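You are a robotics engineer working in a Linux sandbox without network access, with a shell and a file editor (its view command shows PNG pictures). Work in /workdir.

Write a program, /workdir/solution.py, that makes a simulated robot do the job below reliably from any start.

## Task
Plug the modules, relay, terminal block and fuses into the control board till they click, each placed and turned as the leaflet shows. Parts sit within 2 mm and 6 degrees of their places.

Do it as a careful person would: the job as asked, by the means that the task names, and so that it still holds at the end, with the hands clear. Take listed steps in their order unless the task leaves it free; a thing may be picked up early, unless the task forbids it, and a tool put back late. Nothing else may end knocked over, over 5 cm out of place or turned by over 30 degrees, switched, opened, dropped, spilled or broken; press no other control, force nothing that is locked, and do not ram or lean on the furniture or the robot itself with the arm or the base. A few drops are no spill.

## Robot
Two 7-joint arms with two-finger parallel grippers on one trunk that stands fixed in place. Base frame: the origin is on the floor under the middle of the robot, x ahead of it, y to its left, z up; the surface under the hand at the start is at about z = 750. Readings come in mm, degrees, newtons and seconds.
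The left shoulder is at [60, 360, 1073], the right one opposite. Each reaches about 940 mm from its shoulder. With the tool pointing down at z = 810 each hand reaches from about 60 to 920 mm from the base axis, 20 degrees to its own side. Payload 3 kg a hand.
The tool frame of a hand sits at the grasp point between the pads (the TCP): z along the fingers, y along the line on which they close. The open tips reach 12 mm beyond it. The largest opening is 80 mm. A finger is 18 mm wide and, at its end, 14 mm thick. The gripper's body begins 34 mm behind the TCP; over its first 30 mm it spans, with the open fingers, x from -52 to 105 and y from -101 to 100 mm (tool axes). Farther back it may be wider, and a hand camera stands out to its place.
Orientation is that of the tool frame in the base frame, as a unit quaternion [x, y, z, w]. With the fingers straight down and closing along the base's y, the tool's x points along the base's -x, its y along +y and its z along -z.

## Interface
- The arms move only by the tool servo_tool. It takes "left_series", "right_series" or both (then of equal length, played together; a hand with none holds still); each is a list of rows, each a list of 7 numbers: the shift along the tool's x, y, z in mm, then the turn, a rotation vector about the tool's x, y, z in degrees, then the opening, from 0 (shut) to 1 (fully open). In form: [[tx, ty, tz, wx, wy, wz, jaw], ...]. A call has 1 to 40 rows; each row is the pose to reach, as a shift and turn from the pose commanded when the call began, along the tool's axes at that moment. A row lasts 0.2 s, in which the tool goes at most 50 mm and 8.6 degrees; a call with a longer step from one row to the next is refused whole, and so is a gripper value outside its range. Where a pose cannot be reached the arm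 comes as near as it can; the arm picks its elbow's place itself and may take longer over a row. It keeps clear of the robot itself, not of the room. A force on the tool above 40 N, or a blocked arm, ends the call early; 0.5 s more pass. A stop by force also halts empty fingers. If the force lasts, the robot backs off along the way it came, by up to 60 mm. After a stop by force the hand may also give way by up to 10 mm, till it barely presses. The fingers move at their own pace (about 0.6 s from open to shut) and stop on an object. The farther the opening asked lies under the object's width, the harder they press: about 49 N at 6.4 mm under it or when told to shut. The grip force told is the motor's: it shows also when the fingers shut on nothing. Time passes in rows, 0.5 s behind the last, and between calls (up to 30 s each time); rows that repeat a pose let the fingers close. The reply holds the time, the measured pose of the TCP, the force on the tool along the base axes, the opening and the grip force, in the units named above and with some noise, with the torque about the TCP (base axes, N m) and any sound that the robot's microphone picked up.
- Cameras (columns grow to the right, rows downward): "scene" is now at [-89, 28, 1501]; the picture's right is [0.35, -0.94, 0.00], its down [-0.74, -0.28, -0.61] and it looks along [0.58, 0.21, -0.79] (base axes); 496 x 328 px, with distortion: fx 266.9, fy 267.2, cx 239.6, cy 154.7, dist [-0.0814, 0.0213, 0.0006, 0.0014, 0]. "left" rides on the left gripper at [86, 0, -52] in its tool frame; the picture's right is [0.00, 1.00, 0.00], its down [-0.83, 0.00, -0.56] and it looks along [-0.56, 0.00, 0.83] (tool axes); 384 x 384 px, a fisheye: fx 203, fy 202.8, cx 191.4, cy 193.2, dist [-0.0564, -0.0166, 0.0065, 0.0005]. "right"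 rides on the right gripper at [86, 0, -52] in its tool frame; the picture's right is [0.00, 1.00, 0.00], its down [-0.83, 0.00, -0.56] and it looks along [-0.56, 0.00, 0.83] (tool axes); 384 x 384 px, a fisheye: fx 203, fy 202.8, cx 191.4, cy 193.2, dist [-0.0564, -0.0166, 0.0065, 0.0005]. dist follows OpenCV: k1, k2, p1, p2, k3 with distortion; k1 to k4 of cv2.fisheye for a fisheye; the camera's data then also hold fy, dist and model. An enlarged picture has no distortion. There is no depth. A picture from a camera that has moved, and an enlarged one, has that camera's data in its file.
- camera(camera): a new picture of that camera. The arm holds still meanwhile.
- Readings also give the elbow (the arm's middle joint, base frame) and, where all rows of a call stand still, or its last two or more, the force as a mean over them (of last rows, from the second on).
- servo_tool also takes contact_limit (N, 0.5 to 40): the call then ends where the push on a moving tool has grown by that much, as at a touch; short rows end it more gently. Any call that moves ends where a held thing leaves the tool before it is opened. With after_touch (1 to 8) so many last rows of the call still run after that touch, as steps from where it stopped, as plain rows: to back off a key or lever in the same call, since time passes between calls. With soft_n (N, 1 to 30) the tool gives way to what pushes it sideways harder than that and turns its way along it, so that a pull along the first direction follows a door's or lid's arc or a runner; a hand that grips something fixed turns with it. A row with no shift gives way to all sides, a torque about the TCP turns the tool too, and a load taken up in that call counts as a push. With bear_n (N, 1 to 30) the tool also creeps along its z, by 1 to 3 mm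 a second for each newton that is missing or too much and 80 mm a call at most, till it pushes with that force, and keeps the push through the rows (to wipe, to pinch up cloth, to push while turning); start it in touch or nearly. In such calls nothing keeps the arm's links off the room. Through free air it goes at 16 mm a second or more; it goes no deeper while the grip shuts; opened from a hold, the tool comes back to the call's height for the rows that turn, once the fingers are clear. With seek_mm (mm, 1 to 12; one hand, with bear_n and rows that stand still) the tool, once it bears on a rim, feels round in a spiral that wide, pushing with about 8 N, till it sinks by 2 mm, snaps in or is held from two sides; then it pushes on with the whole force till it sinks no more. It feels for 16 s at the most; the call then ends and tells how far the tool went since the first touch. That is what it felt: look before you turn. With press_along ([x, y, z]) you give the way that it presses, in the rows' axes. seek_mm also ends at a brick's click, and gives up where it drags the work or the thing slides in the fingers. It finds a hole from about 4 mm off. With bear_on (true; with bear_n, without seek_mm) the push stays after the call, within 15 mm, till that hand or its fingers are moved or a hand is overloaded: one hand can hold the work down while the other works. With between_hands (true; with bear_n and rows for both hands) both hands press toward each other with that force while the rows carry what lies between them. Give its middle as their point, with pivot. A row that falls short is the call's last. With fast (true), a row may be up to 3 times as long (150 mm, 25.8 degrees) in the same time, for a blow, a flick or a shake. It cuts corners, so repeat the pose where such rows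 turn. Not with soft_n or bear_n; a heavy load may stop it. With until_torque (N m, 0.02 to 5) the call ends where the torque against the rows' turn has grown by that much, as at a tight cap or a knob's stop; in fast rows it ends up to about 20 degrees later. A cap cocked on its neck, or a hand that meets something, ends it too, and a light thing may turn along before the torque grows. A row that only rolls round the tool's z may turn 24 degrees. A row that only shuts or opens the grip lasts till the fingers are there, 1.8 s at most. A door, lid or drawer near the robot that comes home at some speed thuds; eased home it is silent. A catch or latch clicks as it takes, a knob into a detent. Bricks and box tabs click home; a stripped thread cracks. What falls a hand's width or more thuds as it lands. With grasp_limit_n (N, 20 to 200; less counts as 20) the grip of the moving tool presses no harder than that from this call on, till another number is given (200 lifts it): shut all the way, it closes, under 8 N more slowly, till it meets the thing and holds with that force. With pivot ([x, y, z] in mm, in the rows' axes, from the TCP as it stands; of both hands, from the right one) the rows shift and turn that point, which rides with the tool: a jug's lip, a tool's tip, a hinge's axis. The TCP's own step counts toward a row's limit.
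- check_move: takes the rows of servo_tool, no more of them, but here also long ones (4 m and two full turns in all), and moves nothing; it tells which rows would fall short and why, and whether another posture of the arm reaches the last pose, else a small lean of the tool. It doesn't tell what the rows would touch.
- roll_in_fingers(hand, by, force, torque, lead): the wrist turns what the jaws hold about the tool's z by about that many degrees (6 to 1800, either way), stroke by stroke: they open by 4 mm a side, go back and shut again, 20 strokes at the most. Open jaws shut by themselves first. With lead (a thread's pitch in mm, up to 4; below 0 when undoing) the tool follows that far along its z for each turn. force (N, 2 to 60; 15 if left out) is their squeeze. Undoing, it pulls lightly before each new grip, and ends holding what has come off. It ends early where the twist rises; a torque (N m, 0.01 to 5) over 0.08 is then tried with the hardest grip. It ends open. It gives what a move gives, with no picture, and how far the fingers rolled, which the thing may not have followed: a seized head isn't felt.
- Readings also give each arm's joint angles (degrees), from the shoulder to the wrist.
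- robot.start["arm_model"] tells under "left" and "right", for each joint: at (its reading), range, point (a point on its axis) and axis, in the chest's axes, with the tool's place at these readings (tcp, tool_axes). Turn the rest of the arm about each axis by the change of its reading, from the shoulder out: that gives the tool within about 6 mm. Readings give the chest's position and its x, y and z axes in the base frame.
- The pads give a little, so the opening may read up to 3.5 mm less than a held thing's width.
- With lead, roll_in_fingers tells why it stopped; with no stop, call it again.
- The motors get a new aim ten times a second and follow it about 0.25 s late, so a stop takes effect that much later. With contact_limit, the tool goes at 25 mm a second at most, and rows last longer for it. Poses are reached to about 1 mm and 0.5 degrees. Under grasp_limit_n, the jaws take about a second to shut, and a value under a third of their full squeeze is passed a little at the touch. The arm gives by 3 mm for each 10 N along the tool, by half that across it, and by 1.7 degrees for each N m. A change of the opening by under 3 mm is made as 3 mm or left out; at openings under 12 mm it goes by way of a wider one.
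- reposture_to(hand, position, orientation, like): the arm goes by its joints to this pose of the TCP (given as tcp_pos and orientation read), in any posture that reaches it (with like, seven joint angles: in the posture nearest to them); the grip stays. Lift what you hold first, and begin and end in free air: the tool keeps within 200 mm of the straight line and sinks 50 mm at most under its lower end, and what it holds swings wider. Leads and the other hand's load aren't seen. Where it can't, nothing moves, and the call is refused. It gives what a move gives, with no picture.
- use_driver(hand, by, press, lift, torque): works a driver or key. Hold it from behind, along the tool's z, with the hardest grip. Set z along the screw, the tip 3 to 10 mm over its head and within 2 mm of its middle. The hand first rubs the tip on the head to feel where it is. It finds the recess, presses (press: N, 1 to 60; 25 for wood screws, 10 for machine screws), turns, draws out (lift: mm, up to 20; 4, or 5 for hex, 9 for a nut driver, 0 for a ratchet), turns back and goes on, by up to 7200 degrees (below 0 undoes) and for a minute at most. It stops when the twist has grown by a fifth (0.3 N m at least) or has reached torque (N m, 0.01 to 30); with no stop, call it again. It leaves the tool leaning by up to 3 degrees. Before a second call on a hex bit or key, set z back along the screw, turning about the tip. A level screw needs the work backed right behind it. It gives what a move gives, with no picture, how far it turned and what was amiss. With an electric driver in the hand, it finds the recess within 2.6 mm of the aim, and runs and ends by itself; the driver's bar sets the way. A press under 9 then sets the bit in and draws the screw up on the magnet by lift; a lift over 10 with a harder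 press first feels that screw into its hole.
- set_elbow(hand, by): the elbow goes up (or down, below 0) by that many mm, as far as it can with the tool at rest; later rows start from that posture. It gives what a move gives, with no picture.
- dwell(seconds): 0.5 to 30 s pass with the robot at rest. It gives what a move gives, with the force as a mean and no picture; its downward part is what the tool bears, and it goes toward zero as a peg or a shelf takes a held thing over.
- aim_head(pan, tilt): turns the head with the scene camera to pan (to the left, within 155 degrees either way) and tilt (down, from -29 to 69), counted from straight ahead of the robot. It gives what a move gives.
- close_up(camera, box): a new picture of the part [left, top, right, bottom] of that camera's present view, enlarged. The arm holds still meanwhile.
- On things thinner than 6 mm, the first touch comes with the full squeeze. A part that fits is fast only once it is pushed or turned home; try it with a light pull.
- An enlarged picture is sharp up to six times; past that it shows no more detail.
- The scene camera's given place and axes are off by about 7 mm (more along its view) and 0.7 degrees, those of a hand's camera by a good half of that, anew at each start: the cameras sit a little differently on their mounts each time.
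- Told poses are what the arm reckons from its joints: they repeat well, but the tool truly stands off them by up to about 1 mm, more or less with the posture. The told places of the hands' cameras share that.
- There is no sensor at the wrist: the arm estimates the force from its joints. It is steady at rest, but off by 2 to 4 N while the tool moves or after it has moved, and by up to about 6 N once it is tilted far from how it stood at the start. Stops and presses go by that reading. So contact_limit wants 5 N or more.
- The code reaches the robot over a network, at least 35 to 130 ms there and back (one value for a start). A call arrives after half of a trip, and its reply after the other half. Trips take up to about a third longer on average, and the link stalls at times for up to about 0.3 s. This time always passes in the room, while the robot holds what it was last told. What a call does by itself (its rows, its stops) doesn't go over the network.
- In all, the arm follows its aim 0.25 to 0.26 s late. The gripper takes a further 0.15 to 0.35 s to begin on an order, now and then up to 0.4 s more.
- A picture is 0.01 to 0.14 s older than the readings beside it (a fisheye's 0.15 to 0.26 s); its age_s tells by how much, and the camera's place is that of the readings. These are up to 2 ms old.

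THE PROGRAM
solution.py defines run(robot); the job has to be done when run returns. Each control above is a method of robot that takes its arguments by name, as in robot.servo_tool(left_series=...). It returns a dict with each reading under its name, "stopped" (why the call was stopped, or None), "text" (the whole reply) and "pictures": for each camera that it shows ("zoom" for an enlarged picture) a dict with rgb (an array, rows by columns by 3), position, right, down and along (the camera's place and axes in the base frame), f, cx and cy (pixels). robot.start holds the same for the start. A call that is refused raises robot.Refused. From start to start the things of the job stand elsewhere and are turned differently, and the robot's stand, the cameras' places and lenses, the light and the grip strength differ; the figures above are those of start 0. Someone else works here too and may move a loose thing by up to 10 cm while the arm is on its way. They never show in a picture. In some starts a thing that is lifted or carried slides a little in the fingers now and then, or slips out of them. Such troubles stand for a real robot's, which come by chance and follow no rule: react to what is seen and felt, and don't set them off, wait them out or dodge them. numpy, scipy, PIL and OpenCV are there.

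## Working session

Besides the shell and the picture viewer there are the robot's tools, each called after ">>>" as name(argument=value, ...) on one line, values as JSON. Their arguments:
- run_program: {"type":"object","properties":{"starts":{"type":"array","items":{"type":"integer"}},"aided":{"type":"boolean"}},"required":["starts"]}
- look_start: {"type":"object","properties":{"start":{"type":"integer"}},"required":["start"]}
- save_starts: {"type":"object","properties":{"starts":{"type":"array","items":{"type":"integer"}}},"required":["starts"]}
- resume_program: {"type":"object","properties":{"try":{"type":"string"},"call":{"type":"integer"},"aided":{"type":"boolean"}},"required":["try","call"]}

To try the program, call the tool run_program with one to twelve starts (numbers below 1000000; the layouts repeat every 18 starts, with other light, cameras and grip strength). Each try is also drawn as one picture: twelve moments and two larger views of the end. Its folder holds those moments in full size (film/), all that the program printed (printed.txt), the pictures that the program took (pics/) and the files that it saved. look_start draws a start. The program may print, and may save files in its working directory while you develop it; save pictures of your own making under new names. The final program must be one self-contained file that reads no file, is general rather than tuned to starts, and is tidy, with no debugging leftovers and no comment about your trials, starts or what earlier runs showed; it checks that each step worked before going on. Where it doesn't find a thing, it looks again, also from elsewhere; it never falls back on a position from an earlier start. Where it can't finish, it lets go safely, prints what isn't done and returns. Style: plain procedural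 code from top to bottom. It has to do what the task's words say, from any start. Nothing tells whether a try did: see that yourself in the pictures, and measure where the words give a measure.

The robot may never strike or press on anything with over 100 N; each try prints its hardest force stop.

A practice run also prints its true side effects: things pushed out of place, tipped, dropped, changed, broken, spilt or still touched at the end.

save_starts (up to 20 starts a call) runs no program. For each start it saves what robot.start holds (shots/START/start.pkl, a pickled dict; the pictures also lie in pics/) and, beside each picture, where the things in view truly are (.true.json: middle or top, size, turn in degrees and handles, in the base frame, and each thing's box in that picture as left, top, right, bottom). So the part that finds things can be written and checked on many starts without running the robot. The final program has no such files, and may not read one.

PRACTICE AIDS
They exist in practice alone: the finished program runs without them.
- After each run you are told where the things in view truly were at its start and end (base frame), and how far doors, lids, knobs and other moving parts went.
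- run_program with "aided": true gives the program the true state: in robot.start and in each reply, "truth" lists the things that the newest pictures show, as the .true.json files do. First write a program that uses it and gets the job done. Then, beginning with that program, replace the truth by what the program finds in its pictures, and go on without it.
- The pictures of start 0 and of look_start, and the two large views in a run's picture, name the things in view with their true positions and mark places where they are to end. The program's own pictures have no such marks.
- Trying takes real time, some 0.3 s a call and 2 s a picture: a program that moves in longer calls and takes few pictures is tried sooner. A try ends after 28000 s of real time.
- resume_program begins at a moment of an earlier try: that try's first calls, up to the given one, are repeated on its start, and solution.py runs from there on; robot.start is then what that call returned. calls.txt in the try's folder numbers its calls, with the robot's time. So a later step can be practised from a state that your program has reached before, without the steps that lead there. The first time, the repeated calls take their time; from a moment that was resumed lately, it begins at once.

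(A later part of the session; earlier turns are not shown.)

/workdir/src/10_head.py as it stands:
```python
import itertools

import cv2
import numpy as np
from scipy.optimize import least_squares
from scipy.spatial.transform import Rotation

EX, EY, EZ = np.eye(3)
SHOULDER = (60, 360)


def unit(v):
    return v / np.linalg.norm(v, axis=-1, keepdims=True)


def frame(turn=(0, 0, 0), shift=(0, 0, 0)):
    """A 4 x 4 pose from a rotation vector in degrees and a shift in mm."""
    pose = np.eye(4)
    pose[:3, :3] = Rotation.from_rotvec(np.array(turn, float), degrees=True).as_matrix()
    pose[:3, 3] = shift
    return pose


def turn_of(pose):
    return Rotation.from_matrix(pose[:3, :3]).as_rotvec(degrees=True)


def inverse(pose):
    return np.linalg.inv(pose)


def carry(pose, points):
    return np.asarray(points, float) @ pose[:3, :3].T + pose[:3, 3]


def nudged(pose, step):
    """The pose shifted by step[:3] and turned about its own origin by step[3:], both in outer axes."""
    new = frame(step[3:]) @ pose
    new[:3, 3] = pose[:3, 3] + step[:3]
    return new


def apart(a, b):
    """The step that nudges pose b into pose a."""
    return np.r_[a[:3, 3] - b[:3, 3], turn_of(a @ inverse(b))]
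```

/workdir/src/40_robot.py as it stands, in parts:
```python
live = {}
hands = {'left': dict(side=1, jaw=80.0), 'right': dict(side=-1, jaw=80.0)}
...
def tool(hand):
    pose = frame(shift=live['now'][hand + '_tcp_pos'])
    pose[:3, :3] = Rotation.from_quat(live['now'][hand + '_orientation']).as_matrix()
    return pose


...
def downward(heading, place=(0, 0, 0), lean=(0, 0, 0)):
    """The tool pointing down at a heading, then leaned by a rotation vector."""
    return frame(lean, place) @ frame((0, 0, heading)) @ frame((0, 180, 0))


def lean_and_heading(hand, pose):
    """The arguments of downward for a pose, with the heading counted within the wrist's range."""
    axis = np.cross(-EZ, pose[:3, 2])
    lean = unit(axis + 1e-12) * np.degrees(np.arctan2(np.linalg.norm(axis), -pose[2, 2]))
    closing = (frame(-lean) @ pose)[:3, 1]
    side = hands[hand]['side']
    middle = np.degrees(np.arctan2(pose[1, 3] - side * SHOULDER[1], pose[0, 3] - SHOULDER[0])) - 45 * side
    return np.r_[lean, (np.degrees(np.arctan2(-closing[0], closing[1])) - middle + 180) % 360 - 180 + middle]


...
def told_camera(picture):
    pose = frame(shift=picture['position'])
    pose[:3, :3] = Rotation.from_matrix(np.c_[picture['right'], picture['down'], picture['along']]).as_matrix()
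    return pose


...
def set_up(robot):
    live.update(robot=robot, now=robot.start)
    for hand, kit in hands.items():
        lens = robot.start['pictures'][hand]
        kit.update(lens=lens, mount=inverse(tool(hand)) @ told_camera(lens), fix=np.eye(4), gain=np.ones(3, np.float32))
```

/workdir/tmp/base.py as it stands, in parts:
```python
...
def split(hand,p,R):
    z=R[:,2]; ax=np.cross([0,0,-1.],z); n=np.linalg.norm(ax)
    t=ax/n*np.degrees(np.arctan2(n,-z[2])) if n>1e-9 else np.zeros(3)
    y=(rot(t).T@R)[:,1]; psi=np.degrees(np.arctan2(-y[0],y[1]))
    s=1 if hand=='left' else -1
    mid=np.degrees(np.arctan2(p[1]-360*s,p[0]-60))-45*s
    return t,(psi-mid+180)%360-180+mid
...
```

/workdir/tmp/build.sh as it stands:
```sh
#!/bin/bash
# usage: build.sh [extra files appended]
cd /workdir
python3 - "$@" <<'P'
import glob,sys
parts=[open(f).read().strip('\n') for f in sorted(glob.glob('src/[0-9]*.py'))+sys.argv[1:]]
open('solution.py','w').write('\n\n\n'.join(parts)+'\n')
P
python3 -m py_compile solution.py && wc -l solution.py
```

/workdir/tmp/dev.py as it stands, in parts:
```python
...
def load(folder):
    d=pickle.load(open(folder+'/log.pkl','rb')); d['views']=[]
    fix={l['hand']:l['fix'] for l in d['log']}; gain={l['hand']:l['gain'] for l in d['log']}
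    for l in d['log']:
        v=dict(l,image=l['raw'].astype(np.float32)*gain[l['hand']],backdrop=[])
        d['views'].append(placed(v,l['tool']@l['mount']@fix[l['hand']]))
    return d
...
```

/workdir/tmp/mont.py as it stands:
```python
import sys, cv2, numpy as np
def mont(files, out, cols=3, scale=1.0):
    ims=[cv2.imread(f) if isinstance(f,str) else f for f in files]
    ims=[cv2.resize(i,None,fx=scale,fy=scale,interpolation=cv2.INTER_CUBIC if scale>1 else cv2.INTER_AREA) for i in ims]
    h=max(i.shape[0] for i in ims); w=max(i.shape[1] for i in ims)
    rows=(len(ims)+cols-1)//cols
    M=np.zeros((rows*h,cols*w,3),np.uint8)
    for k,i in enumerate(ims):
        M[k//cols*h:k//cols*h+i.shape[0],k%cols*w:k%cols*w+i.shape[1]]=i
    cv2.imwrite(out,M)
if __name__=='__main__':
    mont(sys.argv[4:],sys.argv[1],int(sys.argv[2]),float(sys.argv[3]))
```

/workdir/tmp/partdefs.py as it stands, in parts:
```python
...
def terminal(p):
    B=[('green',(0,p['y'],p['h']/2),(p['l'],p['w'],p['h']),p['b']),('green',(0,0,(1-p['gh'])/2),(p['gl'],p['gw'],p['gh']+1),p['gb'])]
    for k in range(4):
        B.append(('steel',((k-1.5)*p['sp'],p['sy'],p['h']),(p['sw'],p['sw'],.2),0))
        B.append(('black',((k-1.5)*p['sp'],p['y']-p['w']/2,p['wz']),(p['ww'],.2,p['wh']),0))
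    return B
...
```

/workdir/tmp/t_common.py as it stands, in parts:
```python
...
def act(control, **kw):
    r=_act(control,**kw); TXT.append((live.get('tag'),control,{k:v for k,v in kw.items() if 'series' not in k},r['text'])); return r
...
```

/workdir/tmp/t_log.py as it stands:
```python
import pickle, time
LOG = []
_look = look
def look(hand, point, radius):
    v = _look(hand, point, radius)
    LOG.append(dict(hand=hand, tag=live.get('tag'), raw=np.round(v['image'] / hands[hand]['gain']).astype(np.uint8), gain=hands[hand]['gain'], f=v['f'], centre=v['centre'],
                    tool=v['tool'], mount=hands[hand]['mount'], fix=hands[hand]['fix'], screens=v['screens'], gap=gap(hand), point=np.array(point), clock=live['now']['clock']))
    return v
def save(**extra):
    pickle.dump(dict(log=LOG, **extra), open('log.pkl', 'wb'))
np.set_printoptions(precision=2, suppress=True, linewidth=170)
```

```bash
cd /workdir && cat > tmp/a2.py <<'E'
exec(open('/workdir/tmp/dev.py').read())
import re
st=pickle.load(open('shots/0/start.pkl','rb'))
for h in('left','right'): print(h,st['arm_model'][h])
def fk(h,q):
    m=st['arm_model'][h]; T=frame(shift=st['chest position']); T[:3,:3]=np.array(st['chest axes']).T; out=[]
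    for a,p,ax,qq in zip(m['at'],m['point'],m['axis'],q):
        T=T@frame(shift=p)@frame(np.array(ax)*(qq-a))@frame(shift=-np.array(p)); out.append((carry(T,p),T[:3,:3]@ax))
    E=frame(shift=m['tcp']); E[:3,:3]=np.array(m['tool_axes']).T
    return out,T@E
q=[37.6,-30.0,-51.9,168.3,10.6,37.3,-17.5]
o,E=fk('left',q)
for p,a in o: print(p,a)
print(E)
o,E=fk('left',[0,0,0,90,0,90,0])
for p,a in o: print(p,a)
print(E)
d=load('runs/012_start0')
for t in d['txt']:
    g=lambda k:[np.array(eval(x)) for x in re.findall(k+r': (\[.*?\])',t[3])]
    if t[1]=='servo_tool' and len(g('left_tcp_pos')) and (t[0] or '').split()[:1] in (['given'],['locate']): 
        print(t[0][:14],g('left_tcp_pos')[0].round(),g('left_joint angles')[0].round(),(fk('left',g('left_joint angles')[0])[1][:3,3]-g('left_tcp_pos')[0]).round(1),g('right_tcp_pos')[0].round(),g('right_joint angles')[0].round())
E
python3 tmp/a2.py
```

```text
left {'at': [-18.91, -55.67, -4.4, 158.77, -3.8, 76.9, -20.69], 'range': [[-164.0, 164.0], [-99.0, 99.0], [-164.0, 164.0], [6.0, 174.0], [-164.0, 164.0], [-33.0, 179.0], [-209.0, 119.0]], 'point': [[60.0, 360.0, 0.0], [60.0, 360.0, 0.0], [-186.9, 275.4, 178.2], [-145.0, 296.4, 246.1], [220.8, 439.3, 238.9], [220.8, 439.3, 238.9], [303.0, 470.2, 131.8]], 'axis': [[0.0, 0.0, -1.0], [-0.3241, 0.946, 0.0], [0.7812, 0.2677, -0.564], [-0.3641, 0.9292, -0.0634], [-0.9118, -0.3418, 0.2275], [-0.3508, 0.9365, 0.0011], [0.0013, -0.0007, 1.0]], 'slides': [False, False, False, False, False, False, False], 'tcp': [302.9, 470.3, 31.8], 'tool_axes': [[-1.0, 0.0027, 0.0013], [0.0027, 1.0, 0.0007], [-0.0013, 0.0007, -1.0]]}
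right {'at': [31.38, 29.72, 4.05, 87.85, -2.24, 62.48, 35.94], 'range': [[-164.0, 164.0], [-99.0, 99.0], [-164.0, 164.0], [6.0, 174.0], [-164.0, 164.0], [-33.0, 179.0], [-209.0, 119.0]], 'point': [[60.0, -360.0, 0.0], [60.0, -360.0, 0.0], [193.8, -278.4, 274.4], [251.7, -236.3, 233.6], [560.3, -16.7, 129.5], [560.3, -16.7, 129.5], [631.6, 35.0, 22.5]], 'axis': [[0.0, 0.0, 1.0], [-0.5206, 0.8538, 0.0], [0.4233, 0.2581, 0.8684], [-0.5717, 0.8197, 0.035], [0.7183, 0.5206, -0.4616], [-0.5867, 0.8098, 0.0003], [0.0003, 0.0006, -1.0]], 'slides': [False, False, False, False, False, False, False], 'tcp': [631.6, 35.1, -77.5], 'tool_axes': [[-1.0, 0.0003, -0.0003], [0.0003, 1.0, 0.0006], [0.0003, 0.0006, -1.0]]}
[  59.97  359.99 1073.1 ] [ 0.  0. -1.]
[  59.97  359.99 1073.1 ] [0.61 0.79 0.  ]
[ -65.23  456.43 1346.77] [ 0.4  -0.31 -0.87]
[   9.35  480.9  1372.19] [-0.16  0.9  -0.39]
[ 295.05  418.49 1109.97] [-0.57  0.24  0.79]
[ 295.05  418.49 1109.97] [-0.31  0.82 -0.47]
[ 377.97  388.09 1003.28] [0.01 0.5  0.87]
[[ -1.    -0.01  -0.01 377.33]
 [ -0.     0.87  -0.5  338.03]
 [  0.01  -0.5   -0.87 916.72]
 [  0.     0.     0.     1.  ]]
[  59.97  359.99 1073.1 ] [ 0.  0. -1.]
[  59.97  359.99 1073.1 ] [0. 1. 0.]
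[  59.93  359.98 1389.13] [-0.  0. -1.]
[ 142.44  359.92 1389.07] [ 0.  1. -0.]
[ 526.46  359.92 1471.59] [-1.  0. -0.]
[ 526.46  359.92 1471.59] [ 0.  1. -0.]
[ 614.37  359.89 1364.57] [0. 0. 1.]
[[  -1.      0.     -0.    614.4 ]
 [   0.      1.     -0.    359.92]
 [   0.     -0.     -1.   1264.57]
 [   0.      0.      0.      1.  ]]
locate purple  [369. 101. 861.] [  4.   1.  35. 156.  -2.  23.  42.] [0.2 0.3 0. ] [379. -51. 981.] [ 30. -10.  15. 145.   3.  46. -18.]
locate purple  [370. 172. 859.] [  2.  -5.  31. 163.   8.  22.  26.] [0.2 0.1 0.3] [379. -51. 981.] [ 30. -10.  15. 145.   3.  46. -18.]
locate purple  [397. 420. 980.] [-15. -29.   5. 162.   4.  47. -13.] [-0.3 -0.7 -0.3] [379. -51. 981.] [ 30. -10.  15. 145.   3.  46. -18.]
locate purple  [397. 419. 980.] [-15. -29.   5. 162.   4.  47. -13.] [-0.2 -0.4 -0.1] [344. 130. 876.] [ 40.  20.  20. 125. -17.  35. -60.]
locate purple  [397. 419. 980.] [-15. -29.   5. 162.   4.  47. -13.] [-0.3 -0.4 -0.1] [345. 130. 790.] [ 44.  32.  15. 123. -24.  26. -55.]
given purple d [371. 326. 895.] [  4.  -6. -22. 161.  57.  63. -63.] [0.5 0.2 0.3] [367. 229. 833.] [ 16.  51.  44. 122.  -4. -15. -47.]
given purple d [369. 270. 855.] [ 10.   2. -16. 162.  73.  59. -70.] [ 0.3 -0.2  0.2] [367. 229. 833.] [ 16.  51.  44. 122.  -4. -15. -47.]
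locate relay [364. 234. 861.] [ 19. -10.   4. 169.   2.  21.  21.] [-0.1  0.  -0.2] [379. -50. 981.] [-24. -26.  68. 143.  31.  51. -39.]
locate relay [363. 305. 859.] [ 13. -12.  -3. 173.  -1.  20.  10.] [ 0.2  0.  -0.1] [379. -50. 981.] [-24. -26.  68. 143.  31.  51. -39.]
locate relay [398. 420. 980.] [  1. -30. -12. 162.  -8.  47.  -4.] [-0.2 -0.4 -0. ] [379. -50. 981.] [-24. -26.  68. 143.  31.  51. -39.]
locate relay [398. 420. 980.] [  1. -30. -12. 162.  -8.  47.  -4.] [-0.1 -0.5  0. ] [334. 231. 888.] [-62. -56. 116.  99.  48.  62.  43.]
locate relay [398. 420. 980.] [  1. -30. -12. 162.  -8.  47.  -4.] [-0.1 -0.5  0. ] [326. 271. 790.] [-74. -61. 133.  89.  42.  53.  60.]
given relay [367. 329. 891.] [ 33.  -7. -52. 161.  55.  62. -62.] [ 0.1 -0.1  0.1] [367. 229. 833.] [ -79.  -44.  138.  113.  117.   40. -117.]
given relay [367. 272. 852.] [ 39.   4. -47. 161.  74.  62. -71.] [-0.2 -0.5  0.2] [367. 229. 833.] [ -79.  -44.  138.  113.  118.   40. -117.]
locate red fus [431. 112. 860.] [ 44.   6. -10. 148.   2.  26.  32.] [-0.3  0.2  0.3] [380. -50. 982.] [-26. -28.  69. 143.  33.  52. -40.]
locate red fus [431. 183. 860.] [ 39.   2. -13. 154.   2.  24.  24.] [-0.4 -0.1 -0. ] [380. -50. 982.] [-26. -28.  69. 143.  33.  52. -40.]
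locate red fus [396. 419. 980.] [ 17. -33. -29. 162. -20.  50.   6.] [0.1 0.2 0.1] [380. -50. 982.] [-26. -27.  69. 143.  33.  52. -40.]
locate red fus [396. 419. 980.] [ 18. -33. -30. 162. -21.  50.   6.] [0.  0.4 0.1] [401. 154. 873.] [-64. -61. 109. 106.  61.  66.  99.]
locate red fus [396. 419. 980.] [ 18. -33. -30. 162. -21.  50.   6.] [0.3 0.2 0.6] [398. 154. 874.] [-63. -61. 109. 107.  61.  66.  99.]
locate red fus [396. 419. 980.] [ 18. -33. -30. 162. -21.  50.   6.] [0.3 0.2 0.5] [400. 154. 788.] [-67. -67. 117. 105.  68.  60.  97.]
given red fuse [380. 362. 938.] [ 30. -32. -45. 167.   3.  42. -12.] [ 0.7 -0.1  0.7] [367. 229. 833.] [ -70.  -51.  127.  114.  121.   47. -113.]
given red fuse [377. 338. 917.] [ 38. -30. -52. 168.  11.  37. -18.] [ 0.   0.1 -0.2] [367. 229. 833.] [ -70.  -51.  127.  114.  121.   47. -113.]
```

```bash
cd /workdir
cat > src/42_arm.py <<'E'
def links_at(hand, angles):
    """The points and axes of the arm's joints at these angles, and the tool's pose."""
    model = hands[hand]['model']
    pose, points, axes = hands[hand]['chest'], [], []
    for at, point, axis, angle in zip(model['at'], np.array(model['point']), unit(np.array(model['axis'])), angles):
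        points.append(carry(pose, point))
        axes.append(pose[:3, :3] @ axis)
        joint = np.eye(4)
        joint[:3, :3] = cv2.Rodrigues(axis * np.radians(angle - at))[0]
        joint[:3, 3] = point - joint[:3, :3] @ point
        pose = pose @ joint
    return np.array(points), np.array(axes), pose @ hands[hand]['tip']


def posture_for(hand, pose, swivel):
    """The joint angles, with the third at swivel, that reach the pose well within their ranges, or None."""
    side, free = hands[hand]['side'], [0, 1, 3, 4, 5, 6]
    reach = pose[:3, 3] - 200 * pose[:3, 2] - hands[hand]['shoulder']
    bearing = np.degrees(np.arctan2(reach[1], reach[0]))
    angles = np.array([-side * bearing - 0.8 * swivel, 15, swivel, 125, 0, 50,
                       side * (lean_and_heading(hand, pose)[3] - bearing)])
    for _ in range(25):
        points, axes, at = links_at(hand, angles)
        miss = apart(pose, at)
        if np.abs(miss).max() < 0.05:
            low, high = np.array(hands[hand]['model']['range']).T
            return angles if (np.minimum(angles - low, high - angles) > 4).all() and angles[3] > 42 else None
        slope = np.c_[np.radians(np.cross(axes, at[:3, 3] - points)), axes][free].T
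        step = np.linalg.solve(slope.T @ slope + 0.01 * np.eye(6), slope.T @ miss)
        angles[free] += step * min(1, 25 / np.abs(step).max())
    return None


def swing_to(hand, angles):
    pose = links_at(hand, angles)[2]
    return act('reposture_to', hand=hand, position=pose[:3, 3].tolist(), like=angles.tolist(),
               orientation=Rotation.from_matrix(pose[:3, :3]).as_quat().tolist())
E
python3 - <<'E'
s=open('src/40_robot.py').read()
s=s.replace("""        kit.update(lens=lens, mount=inverse(tool(hand)) @ told_camera(lens), fix=np.eye(4), gain=np.ones(3, np.float32))
""","""        kit.update(lens=lens, mount=inverse(tool(hand)) @ told_camera(lens), fix=np.eye(4), gain=np.ones(3, np.float32))
        model = robot.start['arm_model'][hand]
        chest = posed(robot.start['chest axes'], robot.start['chest position'])
        kit.update(model=model, chest=chest, tip=posed(model['tool_axes'], model['tcp']),
                   shoulder=carry(chest, model['point'][0]))
""")
s=s.replace("""    pose = frame(shift=picture['position'])
    pose[:3, :3] = Rotation.from_matrix(np.c_[picture['right'], picture['down'], picture['along']]).as_matrix()
    return pose
""","""    return posed([picture['right'], picture['down'], picture['along']], picture['position'])
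""")
s=s.replace("""    side = hands[hand]['side']
    middle = np.degrees(np.arctan2(pose[1, 3] - side * SHOULDER[1], pose[0, 3] - SHOULDER[0])) - 45 * side
""","""    reach = pose[:3, 3] - 200 * pose[:3, 2] - hands[hand]['shoulder']
    middle = np.degrees(np.arctan2(reach[1], reach[0])) - 45 * hands[hand]['side']
""")
open('src/40_robot.py','w').write(s)
s=open('src/10_head.py').read()
s=s.replace("SHOULDER = (60, 360)\n","")
s=s.replace('''def turn_of(pose):''','''def posed(axes, place):
    """A pose from its x, y and z axes and its origin."""
    return frame(Rotation.from_matrix(np.array(axes, float).T).as_rotvec(degrees=True), place)


def turn_of(pose):''')
open('src/10_head.py','w').write(s)
E
cat > tmp/t_rep.py <<'E'
def run(robot):
    set_up(robot)
    for hand,pose,sw in [('right',downward(45,(380,-200,1000)),0),('left',downward(0,(420,330,950)),0),('left',downward(0,(420,330,950)),25),('left',downward(0,(425,330,950)),25),('left',downward(-170,(400,200,830)),0),
        ('left',downward(70,(420,420,830)),0),('left',downward(0,(370,300,880),(-45,0,0)),0),('left',downward(0,(330,450,1100)),0),('right',downward(90,(367,229,835),(45,0,0)),0),('right',downward(-12,(334,231,820)),0),('right',downward(200,(400,150,820)),0),('right',downward(90,(600,150,820)),0)]:
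        q=posture_for(hand,pose,sw)
        if q is None: print('none',hand,pose[:3,3]); continue
        q0=np.array(live['now'][hand+'_joint angles']); t=live['now']['clock']
        try: r=swing_to(hand,q)
        except robot.Refused as e: print('refused',q,e); continue
        print(hand,q.round(),'dq',np.abs(q-q0).max().round(),'t',round(r['clock']-t,1),'err',np.abs(r[hand+'_joint angles']-q).max().round(1),apart(tool(hand),pose),[l for l in r['text'].split('\n') if not l.startswith(('left','right','chest','head','clock'))])
E
tmp/build.sh tmp/t_log.py tmp/t_common.py tmp/t_rep.py
```

```text
697 solution.py
```

>>> run_program(starts=[0], aided=true)

```text
start 0: the program ran to its end; ended at 40 s after 12 calls; force stops 0; side effects: mainboard leaflet is still touched; picture: runs/013_start0/film.png
truly, at the start (base frame, mm): purple driver module middle [532.0, 488.0, 759.0], turned 51.0 degrees; purple driver module middle [444.0, 463.0, 759.0], turned -137.0 degrees; purple driver module middle [339.0, 136.0, 759.0], turned 132.0 degrees; green driver module middle [384.0, 377.0, 759.0], turned 56.0 degrees; processor module middle [349.0, 195.0, 760.0], turned 10.0 degrees; red blade fuse middle [401.0, 147.0, 754.0], turned 13.0 degrees; blue blade fuse middle [542.0, 162.0, 759.0], turned -171.0 degrees; orange relay middle [334.0, 270.0, 760.0], turned 79.0 degrees; terminal block middle [556.0, 218.0, 762.0], turned -66.0 degrees; glue bottle cap middle [470.0, -120.0, 901.0], turned -90.0 degrees; glue bottle middle [470.0, -120.0, 821.0], turned -90.0 degrees; parts holder middle [496.0, 133.0, 759.0], turned -96.0 degrees; desk lamp middle [851.0, -150.0, 978.0], turned -60.0 degrees; control board leaflet middle [746.0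, 334.0, 885.0], turned -107.0 degrees
truly, at the end (base frame, mm): purple driver module middle [532.0, 488.0, 759.0], turned 51.0 degrees; purple driver module middle [444.0, 463.0, 759.0], turned -137.0 degrees; purple driver module middle [339.0, 136.0, 759.0], turned 132.0 degrees; green driver module middle [384.0, 377.0, 759.0], turned 56.0 degrees; processor module middle [349.0, 195.0, 760.0], turned 10.0 degrees; red blade fuse middle [401.0, 147.0, 754.0], turned 13.0 degrees; blue blade fuse middle [542.0, 162.0, 759.0], turned -171.0 degrees; orange relay middle [381.0, 245.0, 760.0], turned 86.0 degrees; terminal block middle [556.0, 218.0, 762.0], turned -66.0 degrees; parts holder middle [496.0, 133.0, 759.0], turned -96.0 degrees; control board leaflet middle [768.0, 318.0, 885.0], turned -100.0 degrees; glue bottle middle [470.0, -120.0, 821.0], turned -90.0 degrees; glue bottle cap middle [470.0, -120.0, 901.0], turned -90.0 degrees; desk lamp middle [851.0, -150.0, 978.0], turned -60.0 degrees
right [ 27. -28.   0. 158.   0.  50. -18.] dq 70.0 t 2.7 err 1.0 [-0.4  -0.2   0.1  -0.17 -0.19 -0.23] []
left [  5. -21.   0. 161.  -0.  40.   5.] dq 37.0 t 1.8 err 0.5 [ 0.    0.    0.6   0.11  0.11 -0.23] []
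left [-18. -23.  25. 161.  15.  41.  -6.] dq 24.0 t 1.4 err 1.5 [-0.2  -0.1   0.4   0.    0.11 -0.23] []
left [-18. -22.  25. 160.  14.  41.  -5.] dq 2.0 t 0.8 err 1.4 [ 0.1  -0.4   0.1   0.    0.11 -0.23] []
left [  25.    4.    0.  160.    0.   16. -145.] dq 140.0 t 4.0 err 0.5 [ 0.4   0.4  -0.3  -0.2  -0.36 -0.02] []
left [ -9.   2.   0. 162.   0.  15.  61.] dq 205.0 t 5.6 err 5.4 [ 0.    0.    0.1  -0.09 -0.07  0.05] []
left [ -7.  -8.   0. 164.  62.  52. -59.] dq 119.0 t 3.5 err 1.7 [-0.1   0.4   0.1   0.08 -0.04 -0.11] []
left [-18. -51.   0. 158.  -0.  74. -18.] dq 62.0 t 2.3 err 0.7 [-0.1   0.4   0.5   0.11 -0.11  0.  ] []
right [  64.   35.    0.  110.  109.   19. -129.] dq 111.0 t 3.3 err 0.6 [ 0.1   0.   -0.1  -0.1   0.18 -0.01] []
right [ 65.  37.   0. 104.   0.  39.  77.] dq 206.0 t 5.6 err 0.8 [ 0.3   0.1  -0.1  -0.01 -0.11 -0.05] []
right [  56.   32.    0.  113.    0.   35. -144.] dq 220.0 t 5.9 err 3.2 [-0.4   0.1   0.1   0.21  0.15  0.04] []
right [ 43.  53.   0.  75.   0.  52. -47.] dq 95.0 t 3.1 err 0.9 [ 0.6   0.2   0.8   0.24 -0.24 -0.16] []
```

```bash
cd /workdir && ls && wc -l src/*.py tmp/*.py
```

```text
__pycache__
pics
runs
shots
solution.py
src
start0
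tmp
   49 src/10_head.py
  108 src/20_models.py
  162 src/30_vision.py
   83 src/35_search.py
   99 src/40_robot.py
   37 src/42_arm.py
   47 src/45_calib.py
   37 src/50_room.py
   12 tmp/a1.py
   22 tmp/a2.py
   73 tmp/base.py
   16 tmp/cols.py
   55 tmp/dev.py
   34 tmp/fing.py
   18 tmp/fit1.py
   28 tmp/fit2.py
   39 tmp/fitboard.py
   20 tmp/fitparts.py
   81 tmp/geo.py
   12 tmp/mont.py
   20 tmp/ortho.py
   38 tmp/partdefs.py
   18 tmp/room.py
    8 tmp/steps.py
   34 tmp/t_common.py
   78 tmp/t_hand.py
   11 tmp/t_log.py
   38 tmp/t_proc.py
   10 tmp/t_rep.py
   33 tmp/t_survey.py
 1320 total
```

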